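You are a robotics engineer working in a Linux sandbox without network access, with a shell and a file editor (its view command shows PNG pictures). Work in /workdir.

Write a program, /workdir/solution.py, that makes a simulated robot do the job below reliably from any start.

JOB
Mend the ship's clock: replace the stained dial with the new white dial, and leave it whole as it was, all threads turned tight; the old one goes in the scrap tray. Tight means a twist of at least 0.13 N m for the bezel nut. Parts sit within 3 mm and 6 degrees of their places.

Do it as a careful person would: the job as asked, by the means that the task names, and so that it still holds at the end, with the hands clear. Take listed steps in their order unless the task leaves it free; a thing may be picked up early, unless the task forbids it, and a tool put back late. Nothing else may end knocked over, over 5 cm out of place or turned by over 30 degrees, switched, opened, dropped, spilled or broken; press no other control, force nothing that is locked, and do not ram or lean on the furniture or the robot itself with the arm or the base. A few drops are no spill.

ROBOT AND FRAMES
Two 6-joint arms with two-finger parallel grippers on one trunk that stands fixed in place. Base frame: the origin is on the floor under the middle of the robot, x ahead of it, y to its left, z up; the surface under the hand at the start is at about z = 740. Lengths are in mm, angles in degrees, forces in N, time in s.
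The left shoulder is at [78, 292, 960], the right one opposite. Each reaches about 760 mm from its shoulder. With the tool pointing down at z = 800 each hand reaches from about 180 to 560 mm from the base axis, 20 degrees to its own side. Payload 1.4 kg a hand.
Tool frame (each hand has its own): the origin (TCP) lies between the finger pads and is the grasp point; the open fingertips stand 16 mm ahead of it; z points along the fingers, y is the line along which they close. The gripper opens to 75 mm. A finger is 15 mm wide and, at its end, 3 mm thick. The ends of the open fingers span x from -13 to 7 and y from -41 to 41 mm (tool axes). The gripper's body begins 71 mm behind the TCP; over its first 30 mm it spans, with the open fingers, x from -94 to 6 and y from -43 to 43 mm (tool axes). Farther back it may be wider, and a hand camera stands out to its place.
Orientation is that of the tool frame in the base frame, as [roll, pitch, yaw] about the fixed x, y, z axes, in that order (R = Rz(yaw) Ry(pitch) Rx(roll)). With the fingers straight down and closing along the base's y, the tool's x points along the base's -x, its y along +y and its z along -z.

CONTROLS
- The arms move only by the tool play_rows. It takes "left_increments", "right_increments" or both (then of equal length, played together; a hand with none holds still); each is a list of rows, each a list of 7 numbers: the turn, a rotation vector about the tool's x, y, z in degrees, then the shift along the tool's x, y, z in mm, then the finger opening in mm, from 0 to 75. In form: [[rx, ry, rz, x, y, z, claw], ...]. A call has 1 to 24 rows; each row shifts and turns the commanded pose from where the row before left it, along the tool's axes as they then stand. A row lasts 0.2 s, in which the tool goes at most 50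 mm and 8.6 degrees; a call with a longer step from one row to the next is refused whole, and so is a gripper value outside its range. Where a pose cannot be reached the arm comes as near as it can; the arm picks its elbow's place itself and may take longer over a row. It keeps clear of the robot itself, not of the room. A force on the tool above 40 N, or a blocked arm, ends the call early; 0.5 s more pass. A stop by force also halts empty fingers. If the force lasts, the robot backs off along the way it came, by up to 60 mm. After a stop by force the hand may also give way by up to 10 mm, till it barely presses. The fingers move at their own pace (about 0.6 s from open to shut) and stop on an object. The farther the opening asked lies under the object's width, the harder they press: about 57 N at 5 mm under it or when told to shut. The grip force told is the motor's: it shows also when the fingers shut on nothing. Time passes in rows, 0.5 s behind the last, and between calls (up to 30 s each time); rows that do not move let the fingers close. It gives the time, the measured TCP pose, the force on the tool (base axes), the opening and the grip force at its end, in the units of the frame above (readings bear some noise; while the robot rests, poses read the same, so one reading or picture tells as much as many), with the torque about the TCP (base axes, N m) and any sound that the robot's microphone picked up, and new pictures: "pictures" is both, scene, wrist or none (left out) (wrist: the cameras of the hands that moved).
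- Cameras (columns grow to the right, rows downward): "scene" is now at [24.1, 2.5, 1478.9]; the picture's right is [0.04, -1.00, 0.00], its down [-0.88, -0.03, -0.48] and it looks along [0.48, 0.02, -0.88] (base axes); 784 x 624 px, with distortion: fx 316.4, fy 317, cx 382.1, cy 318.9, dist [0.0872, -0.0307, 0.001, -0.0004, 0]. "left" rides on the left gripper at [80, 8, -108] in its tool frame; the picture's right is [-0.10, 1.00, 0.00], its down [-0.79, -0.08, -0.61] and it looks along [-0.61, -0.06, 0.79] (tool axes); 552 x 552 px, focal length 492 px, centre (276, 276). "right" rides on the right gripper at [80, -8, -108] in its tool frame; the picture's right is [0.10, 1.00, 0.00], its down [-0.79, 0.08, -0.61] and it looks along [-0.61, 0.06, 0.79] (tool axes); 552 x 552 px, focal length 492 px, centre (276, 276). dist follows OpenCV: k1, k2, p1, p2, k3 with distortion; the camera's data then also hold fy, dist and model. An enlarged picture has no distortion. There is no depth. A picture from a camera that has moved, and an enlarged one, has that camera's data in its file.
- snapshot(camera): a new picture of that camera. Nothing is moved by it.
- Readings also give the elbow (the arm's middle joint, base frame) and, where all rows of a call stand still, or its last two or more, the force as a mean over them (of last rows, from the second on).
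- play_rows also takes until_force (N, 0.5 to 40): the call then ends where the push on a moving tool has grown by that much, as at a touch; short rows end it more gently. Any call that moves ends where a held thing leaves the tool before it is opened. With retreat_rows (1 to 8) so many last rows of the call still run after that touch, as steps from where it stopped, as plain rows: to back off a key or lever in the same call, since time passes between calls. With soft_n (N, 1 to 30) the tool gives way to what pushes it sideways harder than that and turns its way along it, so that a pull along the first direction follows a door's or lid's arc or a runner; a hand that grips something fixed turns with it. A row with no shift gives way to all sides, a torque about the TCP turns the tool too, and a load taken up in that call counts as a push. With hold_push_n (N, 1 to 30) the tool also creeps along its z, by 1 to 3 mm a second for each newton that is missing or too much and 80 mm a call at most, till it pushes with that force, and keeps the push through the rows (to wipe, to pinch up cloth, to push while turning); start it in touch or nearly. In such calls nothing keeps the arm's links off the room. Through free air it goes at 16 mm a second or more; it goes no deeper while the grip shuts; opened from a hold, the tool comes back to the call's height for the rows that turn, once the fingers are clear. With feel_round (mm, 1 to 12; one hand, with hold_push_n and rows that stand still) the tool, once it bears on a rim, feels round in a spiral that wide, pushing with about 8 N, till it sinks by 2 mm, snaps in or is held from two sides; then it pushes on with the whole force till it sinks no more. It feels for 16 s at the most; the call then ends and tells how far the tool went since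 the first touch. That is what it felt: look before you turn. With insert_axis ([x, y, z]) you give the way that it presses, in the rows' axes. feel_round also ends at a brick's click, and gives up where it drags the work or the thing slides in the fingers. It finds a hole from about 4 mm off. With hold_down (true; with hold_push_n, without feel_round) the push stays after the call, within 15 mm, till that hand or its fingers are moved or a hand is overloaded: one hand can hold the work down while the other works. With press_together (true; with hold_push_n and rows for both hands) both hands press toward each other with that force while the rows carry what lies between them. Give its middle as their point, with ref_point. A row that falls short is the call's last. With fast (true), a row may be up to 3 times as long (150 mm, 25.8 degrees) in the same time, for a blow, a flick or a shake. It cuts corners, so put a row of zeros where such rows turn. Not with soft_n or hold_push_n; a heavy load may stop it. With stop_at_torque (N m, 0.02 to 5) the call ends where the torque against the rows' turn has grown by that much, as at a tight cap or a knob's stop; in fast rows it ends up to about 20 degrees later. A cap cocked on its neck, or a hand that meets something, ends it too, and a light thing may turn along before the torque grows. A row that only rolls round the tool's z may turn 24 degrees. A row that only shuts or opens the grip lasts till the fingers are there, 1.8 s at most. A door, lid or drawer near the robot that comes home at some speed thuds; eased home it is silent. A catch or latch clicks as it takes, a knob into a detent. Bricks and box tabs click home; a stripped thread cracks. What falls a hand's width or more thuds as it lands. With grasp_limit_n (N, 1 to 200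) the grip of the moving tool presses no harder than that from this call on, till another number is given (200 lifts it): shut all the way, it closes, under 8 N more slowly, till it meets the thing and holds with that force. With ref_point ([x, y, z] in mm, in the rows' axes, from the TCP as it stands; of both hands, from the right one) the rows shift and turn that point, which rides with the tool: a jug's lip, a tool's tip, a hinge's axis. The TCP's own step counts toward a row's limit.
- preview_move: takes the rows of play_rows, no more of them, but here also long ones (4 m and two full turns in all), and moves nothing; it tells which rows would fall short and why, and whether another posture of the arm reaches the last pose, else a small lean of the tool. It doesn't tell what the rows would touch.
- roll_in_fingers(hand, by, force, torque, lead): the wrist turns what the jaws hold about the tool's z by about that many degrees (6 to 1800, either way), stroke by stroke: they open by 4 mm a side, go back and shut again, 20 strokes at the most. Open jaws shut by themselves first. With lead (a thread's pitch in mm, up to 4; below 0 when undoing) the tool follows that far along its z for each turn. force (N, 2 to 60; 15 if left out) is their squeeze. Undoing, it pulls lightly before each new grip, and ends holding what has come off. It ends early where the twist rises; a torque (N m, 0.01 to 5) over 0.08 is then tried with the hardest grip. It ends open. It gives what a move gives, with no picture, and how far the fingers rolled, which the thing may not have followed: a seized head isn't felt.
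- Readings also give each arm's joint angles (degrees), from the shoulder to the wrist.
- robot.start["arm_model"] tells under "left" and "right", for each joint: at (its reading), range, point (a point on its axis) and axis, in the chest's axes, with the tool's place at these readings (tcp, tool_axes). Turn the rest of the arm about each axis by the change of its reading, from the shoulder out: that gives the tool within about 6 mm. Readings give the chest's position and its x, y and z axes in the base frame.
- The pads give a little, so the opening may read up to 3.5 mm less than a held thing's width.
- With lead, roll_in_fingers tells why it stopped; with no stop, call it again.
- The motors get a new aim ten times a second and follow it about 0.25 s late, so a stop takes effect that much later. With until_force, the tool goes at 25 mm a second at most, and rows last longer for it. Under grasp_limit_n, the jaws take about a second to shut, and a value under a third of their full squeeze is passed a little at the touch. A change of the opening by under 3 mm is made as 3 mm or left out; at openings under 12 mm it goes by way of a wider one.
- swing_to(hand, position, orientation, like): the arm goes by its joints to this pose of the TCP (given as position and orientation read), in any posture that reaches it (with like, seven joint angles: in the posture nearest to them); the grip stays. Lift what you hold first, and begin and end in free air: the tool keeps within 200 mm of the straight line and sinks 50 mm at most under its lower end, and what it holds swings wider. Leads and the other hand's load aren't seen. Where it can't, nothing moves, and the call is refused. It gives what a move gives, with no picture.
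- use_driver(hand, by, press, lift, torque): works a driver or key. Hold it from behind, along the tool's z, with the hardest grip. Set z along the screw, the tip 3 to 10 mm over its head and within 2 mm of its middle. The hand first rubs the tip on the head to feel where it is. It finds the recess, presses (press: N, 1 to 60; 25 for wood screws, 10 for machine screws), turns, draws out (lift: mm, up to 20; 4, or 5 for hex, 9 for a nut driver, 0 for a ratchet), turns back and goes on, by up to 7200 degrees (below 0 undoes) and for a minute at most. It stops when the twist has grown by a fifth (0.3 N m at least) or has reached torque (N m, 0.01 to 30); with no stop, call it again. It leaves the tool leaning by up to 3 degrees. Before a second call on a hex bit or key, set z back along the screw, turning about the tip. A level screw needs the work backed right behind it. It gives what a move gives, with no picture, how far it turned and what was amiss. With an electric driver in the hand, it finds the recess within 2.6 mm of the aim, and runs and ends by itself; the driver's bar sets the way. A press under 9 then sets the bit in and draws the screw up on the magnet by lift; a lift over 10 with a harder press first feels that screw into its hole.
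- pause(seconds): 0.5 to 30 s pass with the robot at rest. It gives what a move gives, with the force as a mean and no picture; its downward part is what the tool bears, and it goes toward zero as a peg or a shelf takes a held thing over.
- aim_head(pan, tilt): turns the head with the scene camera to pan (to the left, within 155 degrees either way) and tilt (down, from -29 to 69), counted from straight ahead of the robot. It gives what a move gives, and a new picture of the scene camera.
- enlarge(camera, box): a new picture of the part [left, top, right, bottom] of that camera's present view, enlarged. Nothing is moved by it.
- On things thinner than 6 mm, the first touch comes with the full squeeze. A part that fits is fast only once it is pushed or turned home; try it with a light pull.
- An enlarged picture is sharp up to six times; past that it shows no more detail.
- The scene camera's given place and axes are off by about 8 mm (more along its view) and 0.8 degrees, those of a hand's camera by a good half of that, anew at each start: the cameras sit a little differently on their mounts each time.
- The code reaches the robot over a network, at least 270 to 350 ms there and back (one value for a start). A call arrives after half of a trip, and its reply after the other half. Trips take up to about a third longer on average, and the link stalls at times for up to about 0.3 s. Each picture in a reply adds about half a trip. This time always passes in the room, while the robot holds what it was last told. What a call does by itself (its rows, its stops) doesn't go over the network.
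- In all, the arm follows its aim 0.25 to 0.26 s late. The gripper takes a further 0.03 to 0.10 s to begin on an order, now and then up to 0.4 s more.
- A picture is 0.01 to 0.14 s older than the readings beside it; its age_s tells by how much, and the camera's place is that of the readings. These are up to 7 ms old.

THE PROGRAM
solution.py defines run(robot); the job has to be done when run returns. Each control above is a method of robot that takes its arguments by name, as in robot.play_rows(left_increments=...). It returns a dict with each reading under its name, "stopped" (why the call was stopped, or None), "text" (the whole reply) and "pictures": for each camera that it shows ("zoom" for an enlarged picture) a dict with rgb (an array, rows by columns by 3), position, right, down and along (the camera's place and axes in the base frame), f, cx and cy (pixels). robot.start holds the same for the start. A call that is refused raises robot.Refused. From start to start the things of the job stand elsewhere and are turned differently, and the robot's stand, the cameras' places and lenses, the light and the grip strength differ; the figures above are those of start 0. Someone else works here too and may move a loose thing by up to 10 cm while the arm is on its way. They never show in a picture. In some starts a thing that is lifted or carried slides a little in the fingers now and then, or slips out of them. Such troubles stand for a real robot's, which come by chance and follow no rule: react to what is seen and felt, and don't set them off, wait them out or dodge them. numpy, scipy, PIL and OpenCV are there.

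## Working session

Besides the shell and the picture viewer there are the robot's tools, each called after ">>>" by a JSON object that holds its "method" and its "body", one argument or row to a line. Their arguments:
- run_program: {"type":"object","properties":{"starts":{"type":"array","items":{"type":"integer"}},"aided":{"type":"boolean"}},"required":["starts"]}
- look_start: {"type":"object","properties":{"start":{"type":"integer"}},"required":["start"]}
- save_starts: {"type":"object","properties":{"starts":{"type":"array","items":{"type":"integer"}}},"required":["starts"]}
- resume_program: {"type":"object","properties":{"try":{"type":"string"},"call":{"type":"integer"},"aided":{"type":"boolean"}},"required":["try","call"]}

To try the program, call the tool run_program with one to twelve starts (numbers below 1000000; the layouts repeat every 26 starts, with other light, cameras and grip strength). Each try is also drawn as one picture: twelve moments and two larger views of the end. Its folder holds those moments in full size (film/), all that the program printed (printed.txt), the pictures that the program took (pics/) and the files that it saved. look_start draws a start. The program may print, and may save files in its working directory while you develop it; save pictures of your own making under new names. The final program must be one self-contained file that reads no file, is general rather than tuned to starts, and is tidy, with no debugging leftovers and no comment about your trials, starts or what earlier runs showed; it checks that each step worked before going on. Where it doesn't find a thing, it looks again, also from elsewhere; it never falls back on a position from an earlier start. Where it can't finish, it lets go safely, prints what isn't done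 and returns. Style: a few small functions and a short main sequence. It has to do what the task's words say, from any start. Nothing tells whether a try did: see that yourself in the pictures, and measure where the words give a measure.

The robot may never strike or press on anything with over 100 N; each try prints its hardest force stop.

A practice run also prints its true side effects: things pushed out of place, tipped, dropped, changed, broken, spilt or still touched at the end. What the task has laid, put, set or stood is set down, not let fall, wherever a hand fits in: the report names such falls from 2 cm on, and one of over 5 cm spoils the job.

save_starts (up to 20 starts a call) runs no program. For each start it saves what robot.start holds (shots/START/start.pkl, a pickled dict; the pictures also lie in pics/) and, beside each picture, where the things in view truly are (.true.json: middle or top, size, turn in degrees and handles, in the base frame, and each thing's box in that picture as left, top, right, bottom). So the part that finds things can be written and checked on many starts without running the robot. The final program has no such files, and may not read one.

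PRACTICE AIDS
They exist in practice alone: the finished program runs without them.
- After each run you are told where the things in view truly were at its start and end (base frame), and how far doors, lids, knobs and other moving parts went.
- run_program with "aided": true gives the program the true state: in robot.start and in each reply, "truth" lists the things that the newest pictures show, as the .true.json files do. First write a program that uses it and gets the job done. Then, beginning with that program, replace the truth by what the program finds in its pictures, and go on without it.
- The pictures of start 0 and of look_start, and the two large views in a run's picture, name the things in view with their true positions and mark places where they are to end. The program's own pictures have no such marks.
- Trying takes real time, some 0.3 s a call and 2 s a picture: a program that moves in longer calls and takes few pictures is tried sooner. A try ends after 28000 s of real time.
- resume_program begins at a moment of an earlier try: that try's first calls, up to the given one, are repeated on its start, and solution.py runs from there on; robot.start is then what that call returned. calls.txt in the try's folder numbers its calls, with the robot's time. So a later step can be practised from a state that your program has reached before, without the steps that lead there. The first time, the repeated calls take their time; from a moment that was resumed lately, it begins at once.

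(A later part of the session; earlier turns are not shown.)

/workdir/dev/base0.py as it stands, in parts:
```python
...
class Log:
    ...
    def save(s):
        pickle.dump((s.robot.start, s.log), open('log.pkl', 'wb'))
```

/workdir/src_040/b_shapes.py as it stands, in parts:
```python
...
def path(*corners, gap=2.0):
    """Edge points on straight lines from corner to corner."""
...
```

>>> {"method": "run_program", "body": {
  "starts": [154,155,156,157,158,159,160,161,162,163,164,165]
}}

```text
start 154: the program ran to its end; ended at 1483 s after 546 calls; force stops 0; side effects: none; picture: runs/040_start154/film.png
truly, at the start (base frame, mm): clock case middle [351.0, 113.0, 783.0], turned -103.0 degrees; white dial middle [275.0, 308.0, 745.0], turned 41.0 degrees; glazed bezel middle [336.0, 116.0, 800.0], turned -103.0 degrees; hour hand middle [353.0, 121.0, 792.0], turned -103.0 degrees; minute hand middle [350.0, 98.0, 800.0], turned -103.0 degrees; bezel nut middle [367.0, 46.0, 822.0], turned -103.0 degrees; bezel nut middle [394.0, 166.0, 822.0], turned -103.0 degrees; bezel nut middle [276.0, 130.0, 822.0], turned -103.0 degrees; stained dial middle [347.0, 114.0, 789.0], turned -103.0 degrees; scrap tray top [574.0, 34.0, 744.0], turned -45.0 degrees; ship clock leaflet middle [486.0, 424.0, 873.0], turned -34.0 degrees; scrap tray middle [574.0, 34.0, 748.0], turned -45.0 degrees; tailstock middle [98.0, 549.0, 780.0], turned -45.0 degrees; rest saddle middle [30.0, 488.0, 759.0], turned -45.0 degrees
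truly, at the end (base frame, mm): clock case middle [351.0, 113.0, 783.0], turned -102.0 degrees; white dial middle [348.0, 114.0, 789.0], turned -102.0 degrees; glazed bezel middle [337.0, 116.0, 800.0], turned -102.0 degrees; hour hand middle [353.0, 121.0, 792.0], turned -104.0 degrees; minute hand middle [350.0, 98.0, 800.0], turned -101.0 degrees; bezel nut middle [367.0, 46.0, 822.0], turned 21.0 degrees; bezel nut middle [394.0, 166.0, 822.0], turned 51.0 degrees; bezel nut middle [277.0, 129.0, 822.0], turned 50.0 degrees; stained dial middle [574.0, 39.0, 749.0], turned -86.0 degrees; scrap tray top [574.0, 34.0, 744.0], turned -45.0 degrees; ship clock leaflet middle [486.0, 424.0, 873.0], turned -34.0 degrees; tailstock middle [98.0, 549.0, 780.0], turned -45.0 degrees; rest saddle middle [30.0, 488.0, 759.0], turned -45.0 degrees
The clock is mended.

start 155: the program ran to its end; ended at 1399 s after 547 calls; force stops 0; side effects: none; picture: runs/040_start155/film.png
truly, at the start (base frame, mm): clock case middle [381.0, -36.0, 783.0], turned -85.0 degrees; white dial middle [423.0, 150.0, 745.0], turned 89.0 degrees; glazed bezel middle [366.0, -38.0, 800.0], turned -85.0 degrees; hour hand middle [381.0, -28.0, 792.0], turned -85.0 degrees; minute hand middle [385.0, -51.0, 800.0], turned -85.0 degrees; bezel nut middle [417.0, -95.0, 822.0], turned -85.0 degrees; bezel nut middle [406.0, 28.0, 822.0], turned -85.0 degrees; bezel nut middle [305.0, -43.0, 822.0], turned -85.0 degrees; stained dial middle [378.0, -37.0, 789.0], turned -85.0 degrees; scrap tray top [430.0, -282.0, 744.0], turned -90.0 degrees; scrap tray middle [430.0, -282.0, 748.0], turned -90.0 degrees; ship clock leaflet middle [630.0, 35.0, 873.0], turned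 -96.0 degrees; red lock knob middle [288.0, 422.0, 746.0], turned -90.0 degrees; steel clamp nut middle [230.0, 422.0, 747.0], turned -90.0 degrees; rest saddle middle [367.0, 424.0, 759.0], turned -90.0 degrees
truly, at the end (base frame, mm): clock case middle [381.0, -36.0, 783.0], turned -84.0 degrees; white dial middle [378.0, -37.0, 789.0], turned -84.0 degrees; glazed bezel middle [366.0, -38.0, 800.0], turned -85.0 degrees; hour hand middle [380.0, -28.0, 792.0], turned -84.0 degrees; minute hand middle [384.0, -51.0, 800.0], turned -84.0 degrees; bezel nut middle [417.0, -95.0, 822.0], turned 25.0 degrees; bezel nut middle [405.0, 28.0, 822.0], turned 96.0 degrees; bezel nut middle [305.0, -44.0, 822.0], turned 79.0 degrees; stained dial middle [432.0, -286.0, 749.0], turned -124.0 degrees; scrap tray top [430.0, -282.0, 744.0], turned -90.0 degrees; red lock knob middle [288.0, 422.0, 746.0], turned -90.0 degrees; steel clamp nut middle [230.0, 422.0, 747.0], turned -90.0 degrees; rest saddle middle [367.0, 424.0, 759.0], turned -90.0 degrees; tail runner middle [300.0, 532.0, 766.0], turned -90.0 degrees; tailstock middle [458.0, 419.0, 780.0], turned -90.0 degrees; scrap tray middle [430.0, -282.0, 748.0], turned -90.0 degrees
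The clock is mended.

start 156: the program ran to its end; ended at 1514 s after 614 calls; force stops 0; side effects: none; picture: runs/040_start156/film.png
truly, at the start (base frame, mm): clock case middle [380.0, 77.0, 783.0], turned -106.0 degrees; white dial middle [629.0, 258.0, 745.0], turned -102.0 degrees; glazed bezel middle [365.0, 81.0, 800.0], turned -106.0 degrees; hour hand middle [382.0, 86.0, 792.0], turned -106.0 degrees; minute hand middle [377.0, 63.0, 800.0], turned -106.0 degrees; bezel nut middle [391.0, 10.0, 822.0], turned -106.0 degrees; bezel nut middle [426.0, 128.0, 822.0], turned -106.0 degrees; bezel nut middle [306.0, 99.0, 822.0], turned -106.0 degrees; stained dial middle [376.0, 78.0, 789.0], turned -106.0 degrees; scrap tray middle [480.0, -232.0, 748.0], turned -90.0 degrees; steel clamp nut middle [280.0, 472.0, 747.0], turned -90.0 degrees; red lock knob middle [338.0, 472.0, 746.0], turned -90.0 degrees; rest saddle middle [417.0, 474.0, 759.0], turned -90.0 degrees
truly, at the end (base frame, mm): clock case middle [379.0, 77.0, 783.0], turned -106.0 degrees; white dial middle [376.0, 79.0, 789.0], turned -106.0 degrees; glazed bezel middle [365.0, 81.0, 800.0], turned -106.0 degrees; hour hand middle [382.0, 86.0, 792.0], turned -106.0 degrees; minute hand middle [377.0, 63.0, 800.0], turned -106.0 degrees; bezel nut middle [391.0, 10.0, 822.0], turned -9.0 degrees; bezel nut middle [425.0, 128.0, 822.0], turned 73.0 degrees; bezel nut middle [306.0, 98.0, 822.0], turned 34.0 degrees; stained dial middle [482.0, -230.0, 749.0], turned 153.0 degrees; scrap tray top [480.0, -232.0, 744.0], turned -90.0 degrees; steel clamp nut middle [280.0, 472.0, 747.0], turned -90.0 degrees; red lock knob middle [338.0, 472.0, 746.0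], turned -90.0 degrees; rest saddle middle [417.0, 474.0, 759.0], turned -90.0 degrees; tail runner middle [350.0, 582.0, 766.0], turned -90.0 degrees; scrap tray middle [480.0, -232.0, 748.0], turned -90.0 degrees; tailstock middle [508.0, 469.0, 780.0], turned -90.0 degrees
install: the white dial does not sit right
screw_on: the bezel nut is not in its place
The clock is mended.

start 157: the program ran to its end; ended at 1627 s after 591 calls; force stops 0; side effects: none; picture: runs/040_start157/film.png
truly, at the start (base frame, mm): clock case middle [487.0, 65.0, 783.0], turned -110.0 degrees; white dial middle [491.0, 292.0, 745.0], turned -86.0 degrees; glazed bezel middle [472.0, 70.0, 800.0], turned -110.0 degrees; hour hand middle [490.0, 73.0, 792.0], turned -110.0 degrees; minute hand middle [484.0, 51.0, 800.0], turned -110.0 degrees; bezel nut middle [494.0, -3.0, 822.0], turned -110.0 degrees; bezel nut middle [536.0, 113.0, 822.0], turned -110.0 degrees; bezel nut middle [415.0, 91.0, 822.0], turned -110.0 degrees; stained dial middle [483.0, 66.0, 789.0], turned -110.0 degrees; scrap tray top [419.0, -141.0, 744.0], turned -82.0 degrees; scrap tray middle [419.0, -141.0, 748.0], turned -82.0 degrees; steel clamp nut middle [280.0, 472.0, 747.0], turned -90.0 degrees; red lock knob middle [338.0, 472.0, 746.0], turned -90.0 degrees; rest saddle middle [416.0, 474.0, 759.0], turned -90.0 degrees; ship clock leaflet middle [710.0, 39.0, 873.0], turned -89.0 degrees
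truly, at the end (base frame, mm): clock case middle [486.0, 65.0, 783.0], turned -110.0 degrees; white dial middle [483.0, 66.0, 789.0], turned -110.0 degrees; glazed bezel middle [472.0, 71.0, 800.0], turned -110.0 degrees; hour hand middle [490.0, 73.0, 792.0], turned -111.0 degrees; minute hand middle [484.0, 51.0, 800.0], turned -109.0 degrees; bezel nut middle [494.0, -3.0, 822.0], turned -96.0 degrees; bezel nut middle [536.0, 113.0, 822.0], turned -63.0 degrees; bezel nut middle [415.0, 91.0, 822.0], turned 63.0 degrees; stained dial middle [424.0, -144.0, 749.0], turned -143.0 degrees; scrap tray top [419.0, -141.0, 744.0], turned -82.0 degrees; steel clamp nut middle [280.0, 472.0, 747.0], turned -90.0 degrees; red lock knob middle [338.0, 472.0, 746.0], turned -90.0 degrees; rest saddle middle [416.0, 474.0, 759.0], turned -90.0 degrees; tail runner middle [350.0, 582.0, 766.0], turned -90.0 degrees; tailstock middle [508.0, 469.0, 780.0], turned -90.0 degrees; scrap tray middle [419.0, -141.0, 748.0], turned -82.0 degrees
install: the minute hand is not in its place
The clock is mended.

start 158: the program ran to its end; ended at 1457 s after 558 calls; force stops 0; side effects: none; picture: runs/040_start158/film.png
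truly, at the start (base frame, mm): clock case middle [390.0, 77.0, 783.0], turned -51.0 degrees; white dial middle [293.0, 304.0, 745.0], turned 162.0 degrees; glazed bezel middle [378.0, 67.0, 800.0], turned -51.0 degrees; hour hand middle [385.0, 83.0, 792.0], turned -51.0 degrees; minute hand middle [401.0, 67.0, 800.0], turned -51.0 degrees; bezel nut middle [452.0, 48.0, 822.0], turned -51.0 degrees; bezel nut middle [374.0, 143.0, 822.0], turned -51.0 degrees; bezel nut middle [331.0, 28.0, 822.0], turned -51.0 degrees; stained dial middle [387.0, 74.0, 789.0], turned -51.0 degrees; scrap tray top [430.0, -182.0, 744.0], turned -90.0 degrees; scrap tray middle [430.0, -182.0, 748.0], turned -90.0 degrees; ship clock leaflet middle [663.0, 87.0, 873.0], turned -103.0 degrees; red lock knob middle [288.0, 522.0, 746.0], turned -90.0 degrees; steel clamp nut middle [230.0, 522.0, 747.0], turned -90.0 degrees; rest saddle middle [366.0, 524.0, 759.0], turned -90.0 degrees
truly, at the end (base frame, mm): clock case middle [390.0, 77.0, 783.0], turned -50.0 degrees; white dial middle [387.0, 75.0, 789.0], turned -51.0 degrees; glazed bezel middle [378.0, 67.0, 800.0], turned -51.0 degrees; hour hand middle [384.0, 84.0, 792.0], turned -51.0 degrees; minute hand middle [401.0, 68.0, 800.0], turned -48.0 degrees; bezel nut middle [452.0, 49.0, 822.0], turned 106.0 degrees; bezel nut middle [374.0, 143.0, 822.0], turned 159.0 degrees; bezel nut middle [331.0, 28.0, 822.0], turned 73.0 degrees; stained dial middle [436.0, -176.0, 749.0], turned -37.0 degrees; scrap tray top [430.0, -182.0, 744.0], turned -90.0 degrees; red lock knob middle [288.0, 522.0, 746.0], turned -90.0 degrees; steel clamp nut middle [230.0, 522.0, 747.0], turned -90.0 degrees; rest saddle middle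 [366.0, 524.0, 759.0], turned -90.0 degrees; tailstock middle [458.0, 519.0, 780.0], turned -90.0 degrees; tail runner middle [300.0, 632.0, 766.0], turned -90.0 degrees; scrap tray middle [430.0, -182.0, 748.0], turned -90.0 degrees
unscrew: stopped in row 5 (left hand): the held thing left the tool; the commanded pose is now the measured one
The clock is mended.

start 159: the program ran to its end; ended at 1480 s after 553 calls; force stops 0; side effects: none; picture: runs/040_start159/film.png
truly, at the start (base frame, mm): clock case middle [390.0, 44.0, 783.0], turned -43.0 degrees; white dial middle [395.0, 244.0, 745.0], turned 92.0 degrees; glazed bezel middle [380.0, 33.0, 800.0], turned -43.0 degrees; hour hand middle [384.0, 50.0, 792.0], turned -43.0 degrees; minute hand middle [402.0, 36.0, 800.0], turned -43.0 degrees; bezel nut middle [456.0, 24.0, 822.0], turned -43.0 degrees; bezel nut middle [366.0, 108.0, 822.0], turned -43.0 degrees; bezel nut middle [338.0, -12.0, 822.0], turned -43.0 degrees; stained dial middle [388.0, 41.0, 789.0], turned -43.0 degrees; scrap tray top [530.0, -182.0, 744.0], turned -90.0 degrees; scrap tray middle [530.0, -182.0, 748.0], turned -90.0 degrees; steel clamp nut middle [330.0, 522.0, 747.0], turned -90.0 degrees; red lock knob middle [388.0, 522.0, 746.0], turned -90.0 degrees
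truly, at the end (base frame, mm): clock case middle [390.0, 44.0, 783.0], turned -42.0 degrees; white dial middle [387.0, 42.0, 789.0], turned -42.0 degrees; glazed bezel middle [380.0, 33.0, 800.0], turned -43.0 degrees; hour hand middle [384.0, 50.0, 792.0], turned -43.0 degrees; minute hand middle [402.0, 36.0, 800.0], turned -40.0 degrees; bezel nut middle [456.0, 25.0, 822.0], turned 62.0 degrees; bezel nut middle [365.0, 107.0, 822.0], turned 135.0 degrees; bezel nut middle [339.0, -13.0, 822.0], turned 67.0 degrees; stained dial middle [537.0, -183.0, 749.0], turned -87.0 degrees; scrap tray top [530.0, -182.0, 744.0], turned -90.0 degrees; steel clamp nut middle [330.0, 522.0, 747.0], turned -90.0 degrees; rest saddle middle [467.0, 524.0, 759.0], turned -90.0 degrees; scrap tray middle [530.0, -182.0, 748.0], turned -90.0 degrees; tailstock middle [558.0, 519.0, 780.0], turned -90.0 degrees; step chuck middle [400.0, 747.0, 766.0], turned -90.0 degrees
The clock is mended.

start 160: the program ran to its end; ended at 1464 s after 552 calls; force stops 0; side effects: none; picture: runs/040_start160/film.png
truly, at the start (base frame, mm): clock case middle [324.0, -9.0, 783.0], turned -130.0 degrees; white dial middle [431.0, 179.0, 745.0], turned -179.0 degrees; glazed bezel middle [313.0, 0.0, 800.0], turned -130.0 degrees; hour hand middle [330.0, -3.0, 792.0], turned -130.0 degrees; minute hand middle [317.0, -22.0, 800.0], turned -130.0 degrees; bezel nut middle [308.0, -76.0, 822.0], turned -130.0 degrees; bezel nut middle [387.0, 18.0, 822.0], turned -130.0 degrees; bezel nut middle [266.0, 40.0, 822.0], turned -130.0 degrees; stained dial middle [322.0, -7.0, 789.0], turned -130.0 degrees; scrap tray top [480.0, -232.0, 744.0], turned -90.0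 degrees; scrap tray middle [480.0, -232.0, 748.0], turned -90.0 degrees; steel clamp nut middle [280.0, 472.0, 747.0], turned -90.0 degrees; red lock knob middle [338.0, 472.0, 746.0], turned -90.0 degrees; rest saddle middle [417.0, 474.0, 759.0], turned -90.0 degrees
truly, at the end (base frame, mm): clock case middle [325.0, -9.0, 783.0], turned -130.0 degrees; white dial middle [322.0, -7.0, 789.0], turned -129.0 degrees; glazed bezel middle [313.0, 0.0, 800.0], turned -130.0 degrees; hour hand middle [330.0, -3.0, 792.0], turned -131.0 degrees; minute hand middle [317.0, -22.0, 800.0], turned -129.0 degrees; bezel nut middle [308.0, -76.0, 822.0], turned 4.0 degrees; bezel nut middle [387.0, 19.0, 822.0], turned 2.0 degrees; bezel nut middle [266.0, 40.0, 822.0], turned 41.0 degrees; stained dial middle [484.0, -231.0, 749.0], turned -152.0 degrees; scrap tray top [480.0, -232.0, 744.0], turned -90.0 degrees; steel clamp nut middle [280.0, 472.0, 747.0], turned -90.0 degrees; red lock knob middle [338.0, 472.0, 746.0], turned -90.0 degrees; rest saddle middle [417.0, 474.0, 759.0], turned -90.0 degrees; tail runner middle [350.0, 582.0, 766.0], turned -90.0 degrees; tailstock middle [508.0, 469.0, 780.0], turned -90.0 degrees; scrap tray middle [480.0, -232.0, 748.0], turned -90.0 degrees
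screw_on: the bezel nut is not in its place
The clock is mended.

start 161: the program ran to its end; ended at 1502 s after 597 calls; force stops 0; side effects: none; picture: runs/040_start161/film.png
truly, at the start (base frame, mm): clock case middle [368.0, -29.0, 783.0], turned -115.0 degrees; white dial middle [368.0, 195.0, 745.0], turned 9.0 degrees; glazed bezel middle [354.0, -22.0, 800.0], turned -115.0 degrees; hour hand middle [371.0, -21.0, 792.0], turned -115.0 degrees; minute hand middle [364.0, -43.0, 800.0], turned -115.0 degrees; bezel nut middle [369.0, -97.0, 822.0], turned -115.0 degrees; bezel nut middle [421.0, 15.0, 822.0], turned -115.0 degrees; bezel nut middle [298.0, 3.0, 822.0], turned -115.0 degrees; stained dial middle [365.0, -27.0, 789.0], turned -115.0 degrees; scrap tray top [430.0, -232.0, 744.0], turned -90.0 degrees; scrap tray middle [430.0, -232.0, 748.0], turned -90.0 degrees; ship clock leaflet middle [663.0, 76.0, 873.0], turned -89.0 degrees
truly, at the end (base frame, mm): clock case middle [368.0, -29.0, 783.0], turned -115.0 degrees; white dial middle [365.0, -27.0, 789.0], turned -115.0 degrees; glazed bezel middle [354.0, -22.0, 800.0], turned -114.0 degrees; hour hand middle [372.0, -21.0, 792.0], turned -115.0 degrees; minute hand middle [364.0, -43.0, 800.0], turned -114.0 degrees; bezel nut middle [369.0, -97.0, 822.0], turned 22.0 degrees; bezel nut middle [421.0, 15.0, 822.0], turned 116.0 degrees; bezel nut middle [298.0, 3.0, 822.0], turned 127.0 degrees; stained dial middle [430.0, -236.0, 749.0], turned -140.0 degrees; scrap tray top [430.0, -232.0, 744.0], turned -90.0 degrees; red lock knob middle [288.0, 472.0, 746.0], turned -90.0 degrees; steel clamp nut middle [230.0, 472.0, 747.0], turned -90.0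 degrees; rest saddle middle [367.0, 474.0, 759.0], turned -90.0 degrees; tail runner middle [300.0, 582.0, 766.0], turned -90.0 degrees; tailstock middle [458.0, 469.0, 780.0], turned -90.0 degrees; scrap tray middle [430.0, -232.0, 748.0], turned -90.0 degrees
The clock is mended.

start 162: the program ran to its end; ended at 1551 s after 595 calls; force stops 0; side effects: none; picture: runs/040_start162/film.png
truly, at the start (base frame, mm): clock case middle [273.0, 100.0, 783.0], turned -96.0 degrees; white dial middle [399.0, -74.0, 745.0], turned 17.0 degrees; glazed bezel middle [258.0, 102.0, 800.0], turned -96.0 degrees; hour hand middle [274.0, 109.0, 792.0], turned -96.0 degrees; minute hand middle [273.0, 86.0, 800.0], turned -96.0 degrees; bezel nut middle [296.0, 36.0, 822.0], turned -96.0 degrees; bezel nut middle [309.0, 158.0, 822.0], turned -96.0 degrees; bezel nut middle [197.0, 109.0, 822.0], turned -96.0 degrees; stained dial middle [269.0, 101.0, 789.0], turned -96.0 degrees; scrap tray top [430.0, -232.0, 744.0], turned -90.0 degrees; scrap tray middle [430.0, -232.0, 748.0], turned -90.0 degrees; red lock knob middle [288.0, 472.0, 746.0], turned -90.0 degrees; rest saddle middle [366.0, 474.0, 759.0], turned -90.0 degrees; steel clamp nut middle [230.0, 472.0, 747.0], turned -90.0 degrees; tailstock middle [458.0, 469.0, 780.0], turned -90.0 degrees; tail runner middle [300.0, 582.0, 766.0], turned -90.0 degrees
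truly, at the end (base frame, mm): clock case middle [273.0, 102.0, 783.0], turned -98.0 degrees; white dial middle [269.0, 103.0, 789.0], turned -98.0 degrees; glazed bezel middle [258.0, 104.0, 800.0], turned -98.0 degrees; hour hand middle [274.0, 110.0, 792.0], turned -101.0 degrees; minute hand middle [273.0, 87.0, 800.0], turned -98.0 degrees; bezel nut middle [294.0, 37.0, 822.0], turned 57.0 degrees; bezel nut middle [311.0, 159.0, 822.0], turned 49.0 degrees; bezel nut middle [197.0, 112.0, 822.0], turned -35.0 degrees; stained dial middle [441.0, -230.0, 749.0], turned -142.0 degrees; scrap tray top [430.0, -232.0, 744.0], turned -90.0 degrees; red lock knob middle [288.0, 472.0, 746.0], turned -90.0 degrees; steel clamp nut middle [230.0, 472.0, 747.0], turned -90.0 degrees; rest saddle middle [366.0, 474.0, 759.0], turned -90.0 degrees; tail runner middle [300.0, 582.0, 766.0], turned -90.0 degrees; tailstock middle [458.0, 469.0, 780.0], turned -90.0 degrees; scrap tray middle [430.0, -232.0, 748.0], turned -90.0 degrees
The clock is mended.

start 163: the program ran to its end; ended at 1431 s after 544 calls; force stops 0; side effects: none; picture: runs/040_start163/film.png
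truly, at the start (base frame, mm): clock case middle [362.0, -40.0, 783.0], turned -114.0 degrees; white dial middle [446.0, 158.0, 745.0], turned -66.0 degrees; glazed bezel middle [348.0, -33.0, 800.0], turned -114.0 degrees; hour hand middle [365.0, -32.0, 792.0], turned -114.0 degrees; minute hand middle [358.0, -54.0, 800.0], turned -114.0 degrees; bezel nut middle [364.0, -108.0, 822.0], turned -114.0 degrees; bezel nut middle [414.0, 4.0, 822.0], turned -114.0 degrees; bezel nut middle [292.0, -8.0, 822.0], turned -114.0 degrees; stained dial middle [358.0, -38.0, 789.0], turned -114.0 degrees; scrap tray top [430.0, -232.0, 744.0], turned -90.0 degrees; scrap tray middle [430.0, -232.0, 748.0], turned -90.0 degrees; ship clock leaflet middle [648.0, 69.0, 873.0], turned -87.0 degrees; red lock knob middle [288.0, 472.0, 746.0], turned -90.0 degrees; rest saddle middle [367.0, 474.0, 759.0], turned -90.0 degrees; tailstock middle [458.0, 469.0, 780.0], turned -90.0 degrees
truly, at the end (base frame, mm): clock case middle [362.0, -39.0, 783.0], turned -114.0 degrees; white dial middle [359.0, -38.0, 789.0], turned -114.0 degrees; glazed bezel middle [348.0, -33.0, 800.0], turned -114.0 degrees; hour hand middle [365.0, -32.0, 792.0], turned -115.0 degrees; minute hand middle [358.0, -54.0, 800.0], turned -113.0 degrees; bezel nut middle [364.0, -108.0, 822.0], turned 12.0 degrees; bezel nut middle [414.0, 5.0, 822.0], turned 101.0 degrees; bezel nut middle [292.0, -9.0, 822.0], turned 39.0 degrees; stained dial middle [444.0, -228.0, 749.0], turned -140.0 degrees; scrap tray top [430.0, -232.0, 744.0], turned -90.0 degrees; red lock knob middle [288.0, 472.0, 746.0], turned -90.0 degrees; steel clamp nut middle [230.0, 472.0, 747.0], turned -90.0 degrees; rest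 saddle middle [367.0, 474.0, 759.0], turned -90.0 degrees; tail runner middle [300.0, 582.0, 766.0], turned -90.0 degrees; tailstock middle [458.0, 469.0, 780.0], turned -90.0 degrees; scrap tray middle [430.0, -232.0, 748.0], turned -90.0 degrees
The clock is mended.

start 164: the program ran to its end; ended at 1461 s after 554 calls; force stops 0; side effects: none; picture: runs/040_start164/film.png
truly, at the start (base frame, mm): clock case middle [373.0, 98.0, 783.0], turned -56.0 degrees; white dial middle [345.0, 285.0, 745.0], turned 19.0 degrees; glazed bezel middle [360.0, 89.0, 800.0], turned -56.0 degrees; hour hand middle [368.0, 105.0, 792.0], turned -56.0 degrees; minute hand middle [382.0, 87.0, 800.0], turned -56.0 degrees; bezel nut middle [432.0, 63.0, 822.0], turned -56.0 degrees; bezel nut middle [364.0, 165.0, 822.0], turned -56.0 degrees; bezel nut middle [309.0, 55.0, 822.0], turned -56.0 degrees; stained dial middle [370.0, 96.0, 789.0], turned -56.0 degrees; scrap tray top [430.0, -182.0, 744.0], turned -90.0 degrees; scrap tray middle [430.0, -182.0, 748.0], turned -90.0 degrees; red lock knob middle [288.0, 522.0, 746.0], turned -90.0 degrees; rest saddle middle [367.0, 524.0, 759.0], turned -90.0 degrees; steel clamp nut middle [230.0, 522.0, 747.0], turned -90.0 degrees; ship clock leaflet middle [655.0, 151.0, 873.0], turned -78.0 degrees; tailstock middle [458.0, 519.0, 780.0], turned -90.0 degrees
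truly, at the end (base frame, mm): clock case middle [372.0, 98.0, 783.0], turned -56.0 degrees; white dial middle [369.0, 96.0, 789.0], turned -56.0 degrees; glazed bezel middle [359.0, 90.0, 800.0], turned -57.0 degrees; hour hand middle [367.0, 105.0, 792.0], turned -58.0 degrees; minute hand middle [382.0, 87.0, 800.0], turned -55.0 degrees; bezel nut middle [431.0, 64.0, 822.0], turned 71.0 degrees; bezel nut middle [363.0, 166.0, 822.0], turned 126.0 degrees; bezel nut middle [308.0, 56.0, 822.0], turned 101.0 degrees; stained dial middle [427.0, -183.0, 749.0], turned -35.0 degrees; scrap tray top [430.0, -182.0, 744.0], turned -90.0 degrees; red lock knob middle [288.0, 522.0, 746.0], turned -90.0 degrees; steel clamp nut middle [230.0, 522.0, 747.0], turned -90.0 degrees; rest saddle middle [367.0, 524.0, 759.0], turned -90.0 degrees; tailstock middle [458.0, 519.0, 780.0], turned -90.0 degrees; tail runner middle [300.0, 632.0, 766.0], turned -90.0 degrees; scrap tray middle [430.0, -182.0, 748.0], turned -90.0 degrees
The clock is mended.

start 165: the program ran to its end; ended at 1400 s after 544 calls; force stops 0; side effects: none; picture: runs/040_start165/film.png
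truly, at the start (base frame, mm): clock case middle [407.0, 48.0, 783.0], turned -48.0 degrees; white dial middle [389.0, 374.0, 745.0], turned 149.0 degrees; glazed bezel middle [395.0, 38.0, 800.0], turned -48.0 degrees; hour hand middle [401.0, 54.0, 792.0], turned -48.0 degrees; minute hand middle [418.0, 38.0, 800.0], turned -48.0 degrees; bezel nut middle [470.0, 22.0, 822.0], turned -48.0 degrees; bezel nut middle [388.0, 114.0, 822.0], turned -48.0 degrees; bezel nut middle [350.0, -3.0, 822.0], turned -48.0 degrees; stained dial middle [404.0, 45.0, 789.0], turned -48.0 degrees; scrap tray top [430.0, -182.0, 744.0], turned -90.0 degrees; scrap tray middle [430.0, -182.0, 748.0], turned -90.0 degrees; rest saddle middle [367.0, 524.0, 759.0], turned -90.0 degrees; tailstock middle [458.0, 519.0, 780.0], turned -90.0 degrees; ship clock leaflet middle [693.0, -6.0, 873.0], turned -97.0 degrees
truly, at the end (base frame, mm): clock case middle [407.0, 47.0, 783.0], turned -48.0 degrees; white dial middle [404.0, 45.0, 789.0], turned -49.0 degrees; glazed bezel middle [395.0, 37.0, 800.0], turned -49.0 degrees; hour hand middle [401.0, 54.0, 792.0], turned -49.0 degrees; minute hand middle [418.0, 38.0, 800.0], turned -48.0 degrees; bezel nut middle [470.0, 21.0, 822.0], turned 87.0 degrees; bezel nut middle [388.0, 113.0, 822.0], turned 118.0 degrees; bezel nut middle [350.0, -3.0, 822.0], turned 128.0 degrees; stained dial middle [432.0, -182.0, 749.0], turned -34.0 degrees; scrap tray top [430.0, -182.0, 744.0], turned -90.0 degrees; red lock knob middle [288.0, 522.0, 746.0], turned -90.0 degrees; steel clamp nut middle [230.0, 522.0, 747.0], turned -90.0 degrees; rest saddle middle [367.0, 524.0, 759.0], turned -90.0 degrees; tailstock middle [458.0, 519.0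, 780.0], turned -90.0 degrees; tail runner middle [300.0, 632.0, 766.0], turned -90.0 degrees; scrap tray middle [430.0, -182.0, 748.0], turned -90.0 degrees
The clock is mended.
```

```bash
cd /workdir && cmp solution.py solution_final_040.py && echo same && ls runs | grep ^040 && ls runs/040_start156 && for r in runs/040_*; do echo "== $r"; cat $r/printed.txt; done; head -c 1500 runs/040_start156/calls.txt
```

```text
same
040_start154
040_start155
040_start156
040_start157
040_start158
040_start159
040_start160
040_start161
040_start162
040_start163
040_start164
040_start165
calls.txt
film
film.png
pics
printed.txt
solution.py
== runs/040_start154
The clock is mended.
== runs/040_start155
The clock is mended.
== runs/040_start156
install: the white dial does not sit right
screw_on: the bezel nut is not in its place
The clock is mended.
== runs/040_start157
install: the minute hand is not in its place
The clock is mended.
== runs/040_start158
unscrew: stopped in row 5 (left hand): the held thing left the tool; the commanded pose is now the measured one
The clock is mended.
== runs/040_start159
The clock is mended.
== runs/040_start160
screw_on: the bezel nut is not in its place
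The clock is mended.
== runs/040_start161
The clock is mended.
== runs/040_start162
The clock is mended.
== runs/040_start163
The clock is mended.
== runs/040_start164
The clock is mended.
== runs/040_start165
The clock is mended.
1 2.6 s play_rows
2 5.8 s play_rows
3 7.2 s aim_head
4 7.7 s enlarge
5 13.7 s play_rows
6 14.0 s snapshot
7 14.8 s snapshot
8 19.5 s play_rows
9 23.8 s play_rows
10 24.1 s snapshot
11 24.7 s snapshot
12 30.4 s play_rows
13 30.7 s enlarge
14 38.3 s play_rows
15 38.6 s snapshot
16 40.9 s play_rows
17 41.2 s snapshot
18 43.5 s play_rows
19 45.3 s play_rows
20 51.5 s play_rows
21 51.8 s snapshot
22 58.7 s play_rows
23 64.8 s play_rows
24 70.9 s play_rows
25 77.0 s play_rows
26 77.3 s snapshot
27 83.8 s play_rows
28 89.9 s play_rows
29 95.8 s play_rows
30 101.8 s play_rows
31 102.3 s snapshot
32 108.8 s play_rows
33 111.5 s play_rows
34 116.7 s play_rows
35 118.3 s play_rows
36 120.2 s play_rows
37 120.5 s enlarge
38 126.0 s play_rows
39 126.3 s enlarge
40 129.7 s play_rows
41 131.9 s play_rows
42 133.5 s play_rows
43 133.8 s enlarge
44 139.0 s play_rows
45 139.3 s snapshot
46 141.6 s play_rows
47 141.9 s snapshot
48 145.6 s play_rows
49 147.4 s play_rows
50 153.5 s play_rows
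51 153.8 s snapshot
52 161.8 s play_rows
53 167.9 s play_rows
54 174.0 s play_rows
55 180.0 s play_rows
56 180.3 s snapshot
57 188.4 s play_rows
58 194.5 s play_rows
59 200.6 s play_rows
60 206.6 s play_rows
61 206.9 s snapshot
62 215.0 s play_rows
63 217.6 s play_rows
64 222.9 s play_rows
65 224.5 s play_rows
66 226.3 s play_rows
67 226.6 s enlarge
68 230.9 s play_rows
69 231.2 s enlarge
70 234.7 s play_rows
71 236.9 s play_rows
72 238.5 s play_rows
73 238.8 s enlarge
74 245.1 s play_rows
75 246.7 s play_row
```

View /workdir/runs/040_start156/film.png

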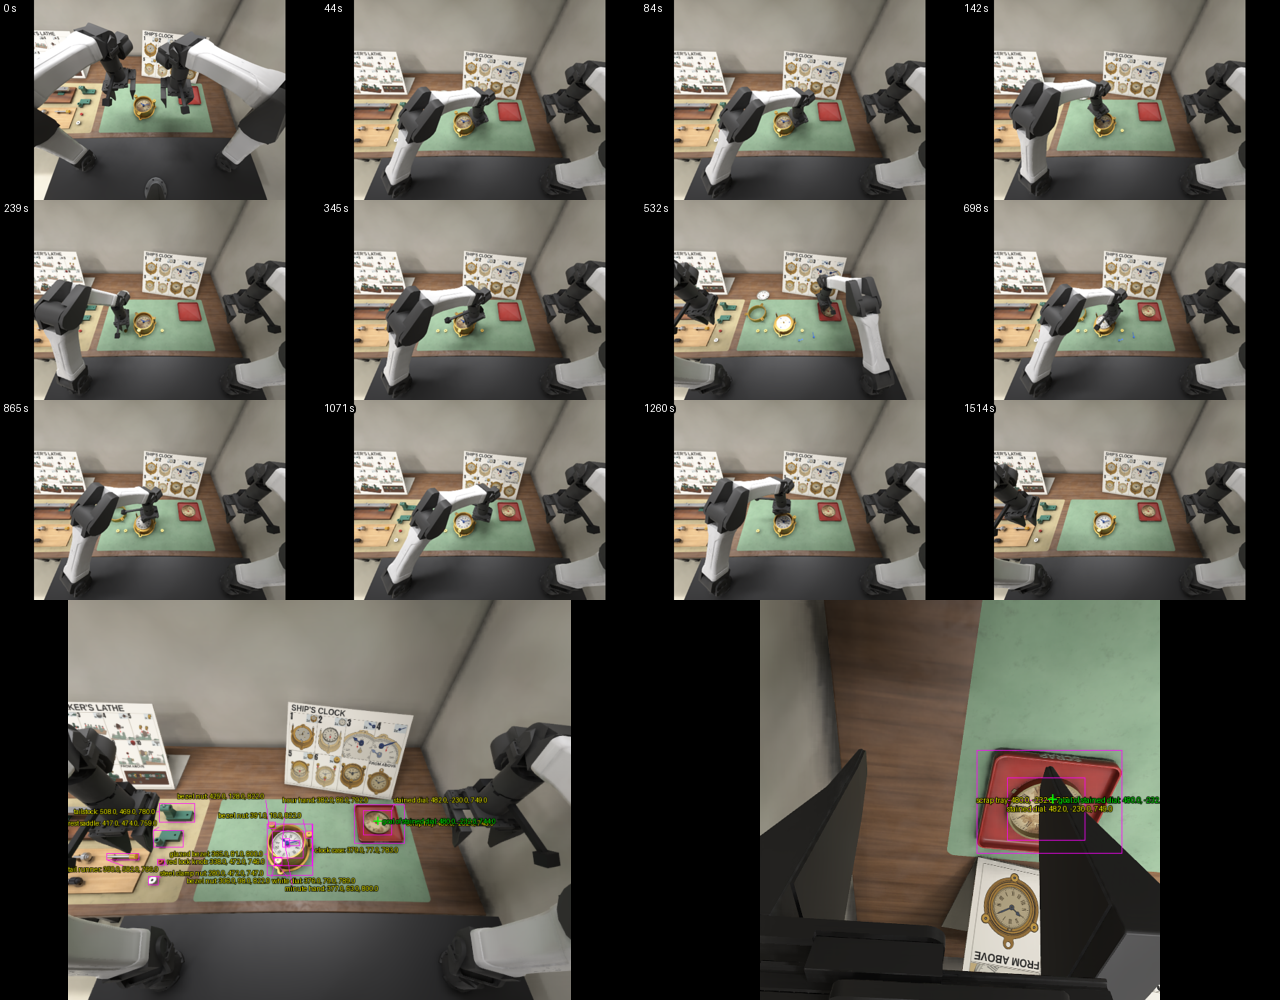

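```bash
cd /workdir && cat src/g_nut.py
```

```text
# ---------------------------------------------------------------- the nuts

HOLD = 6.0  # the fingertips are aimed this far over the foot of a nut that they turn


class Thread:
    """A nut on its stud, and the strokes of the hand that turns it. Way 1 undoes it, way -1 does it up."""

    def __init__(self, bench, nut):
        self.bench, self.nut, self.sag = bench, nut, 0
        place, best = bench.clock @ nut.home, -99
        for lean in (0, 6, 10, 15, 20, 26, 32):
            for arm in bench.handiest(place):
                run = []
                for heading in arm.outward(place[:, 3]) + np.arange(-112, 113, 4) if 228 - 3 * lean > best else ():
                    tool = tips_at(apply(place, (0, 0, HOLD)), heading, lean)
                    run = run + [heading] if bench.allows(arm, nut, tool, 2) else []
                    if len(run) > 15 and 4 * len(run) - 3 * lean > best:
                        best, self.arm, self.lean, self.ends = 4 * len(run) - 3 * lean, arm, lean, (run[0], run[-1])
        if best == -99:
            raise Trouble('a nut is out of reach')
        self.span = self.ends[1] - self.ends[0]

    def tool(self, heading, height=0):
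        height += self.nut.out + HOLD + self.lean / 15 + self.sag
        return tips_at(apply(self.bench.clock @ self.nut.home, (0, 0, height)), heading, self.lean)

    def level(self):
        """Aim higher or lower from now on, if the hand has left its height."""
        miss = apply(self.tool(0, -self.sag) - self.arm.pose(), (0, 0, TIP))[2]
        self.sag = np.clip(self.sag + 0.5 * miss, -8, 8)

    def arc(self, way, height, pace):
        headings = np.linspace(*self.ends[::way], int(self.span / pace) + 2)[1:]
        self.arm.along([self.tool(heading, height) for heading in headings] + [self.tool(headings[-1])])

    def turn(self, way):
        """Grip and turn. A nut near the end of its thread is held down and turned slowly."""
        height, pace = (-4, 12) if self.nut.out > THREAD - 1 else (0, 23)
        self.nut.out = float(np.clip(self.nut.out + way * PITCH * self.span / 360, 0, THREAD))
        self.arm.wait(1, 0)
        self.arc(way, height, pace)

    def back(self, way):
        self.arm.wait(1, self.nut.opening)
        self.arc(-way, 3, 23)

    def approach(self, heading):
        bench, arm = self.bench, self.arm
        bench.retire(arm)
        arm.claw = self.nut.opening
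        arm.travel(self.tool(heading, 28))
        for heights in ((14,), (6, 0)):
            bench.watch(arm)
            for height in heights:
                arm.ease(self.tool(heading, height))
        self.sag = 0.6 * ((arm.aim - arm.read)[2, 3] + 2)

    def comes_off(self, heading):
        """Pull lightly at the gripped nut."""
        arm = self.arm
        arm.go(fast=True)
        before = arm.pose()
        arm.along(self.tool(heading, height) for height in (5, 10, 13, 13))
        arm.go()
        if arm.pose()[2, 3] - before[2, 3] > 4:
            self.nut.arm, self.nut.held = arm, inv(before) @ self.bench.pose(self.nut)
            return True
        arm.along([self.tool(heading)])
        return False

    def undo(self):
        arm = self.arm
        self.approach(self.ends[0])
        for count in range(int(360 * 12 / self.span)):
            self.turn(1)
            if self.nut.out == THREAD and self.comes_off(self.ends[1]):
                return
            self.back(1)
            arm.go(fast=True)
            if count % 4 == 0:
                self.bench.watch(arm)
            self.level()
        raise Trouble('a nut does not come off')

    def do_up(self):
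        arm = self.arm
        self.approach(self.ends[1])
        for count in range(int(360 * 12 / self.span)):
            self.turn(-1)
            self.back(-1)
            if not arm.play(fast=True, grasp_limit_n=30, stop_at_torque=0.14) and self.tighten():
                return self.verify()
            if count % 4 == 0:
                self.bench.watch(arm)
            self.level()
        raise Trouble('a nut does not come tight')

    def rewind(self):
        """Open, and turn back from wherever a stroke has stopped."""
        arm, (last, first) = self.arm, self.ends
        arm.wait(1, self.nut.opening)
        here = last + (heading_of(arm.pose()) - last + 20) % 360 - 20
        arm.along(self.tool(heading) for heading in np.linspace(here, first, 11))
        arm.go(fast=True, grasp_limit_n=200)

    def tighten(self):
        """Take a fresh grip and turn slowly; tells whether the nut has come tight."""
        arm, (last, first) = self.arm, self.ends
        self.rewind()
        arm.grip(0)
        arm.along(self.tool(heading) for heading in np.arange(first, max(last, first - 110), -5))
        tight = not arm.play(stop_at_torque=0.25) and 'torque' in str(arm.reply['stopped'])
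        self.rewind()
        return tight

    def verify(self):
        """See that the tight nut is down on the bezel."""
        bench, arm, nut = self.bench, self.arm, self.nut
        arm.move(up(25) @ arm.pose(), 8)
        nut.out = 0.0
        bench.watch(arm)
        if bench.gauge(arm, nut) is None or nut.out > 3:
            raise Trouble('a nut is not down on the bezel')
        nut.out = 0.0
```

```bash
cd /workdir && cat pm.py; ls runs/040_start156/film; ls runs/040_start156/pics | tail -8; tail -25 runs/040_start156/calls.txt
python - <<'E'
from PIL import Image, ImageDraw
import glob,os
ims=[]
for r in sorted(glob.glob('runs/040_start*')):
    ps=sorted(p for p in glob.glob(r+'/pics/*.png') if 'left' in p or 'right' in p)
    im=Image.open(ps[-1]).convert('RGB').resize((380,380))
    ImageDraw.Draw(im).text((4,4),r[-3:]+' '+os.path.basename(ps[-1]),fill=(255,255,0))
    ims.append(im)
M=Image.new('RGB',(380*4,380*3))
for i,im in enumerate(ims): M.paste(im,(380*(i%4),380*(i//4)))
M.save('tmp/ends040.png')
E
```

```text
import sys, glob, cv2, numpy as np
run, cols, size = sys.argv[1], int(sys.argv[2]), int(sys.argv[3])
ims=[]
for n in sys.argv[4:]:
    f=glob.glob(f'runs/{run}/pics/{int(n):03d}_*.png')[0]
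    im=cv2.imread(f); s=size/max(im.shape[:2]); im=cv2.resize(im,None,fx=s,fy=s,interpolation=cv2.INTER_AREA)
    c=np.zeros((size,size,3),np.uint8); c[:im.shape[0],:im.shape[1]]=im[:size,:size]
    cv2.putText(c,n,(5,22),0,0.7,(0,0,255),2); ims.append(c)
while len(ims)%cols: ims.append(ims[0]*0)
cv2.imwrite('tmp/a.png',np.vstack([np.hstack(ims[r:r+cols]) for r in range(0,len(ims),cols)]))
00_0s.png
01_44s.png
02_84s.png
03_142s.png
04_239s.png
05_345s.png
06_532s.png
07_698s.png
08_865s.png
09_1071s.png
10_1260s.png
11_1514s.png
660_left.json
660_left.png
666_left.json
666_left.png
673_left.json
673_left.png
674_zoom.json
674_zoom.png
590 1420.9 s play_rows
591 1424.7 s play_rows
592 1425.1 s snapshot
593 1432.5 s play_rows
594 1435.6 s play_rows
595 1442.8 s play_rows
596 1446.6 s play_rows
597 1453.5 s play_rows
598 1461.2 s play_rows
599 1461.5 s snapshot
600 1468.7 s play_rows
601 1475.8 s play_rows
602 1482.9 s play_rows
603 1489.6 s play_rows
604 1489.9 s snapshot
605 1494.9 s play_rows
606 1498.4 s play_rows
607 1499.8 s play_rows
608 1501.4 s play_rows
609 1504.8 s play_rows
610 1506.6 s play_rows
611 1507.0 s snapshot
612 1507.8 s enlarge
613 1510.9 s play_rows
614 1514.3 s play_rows
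```

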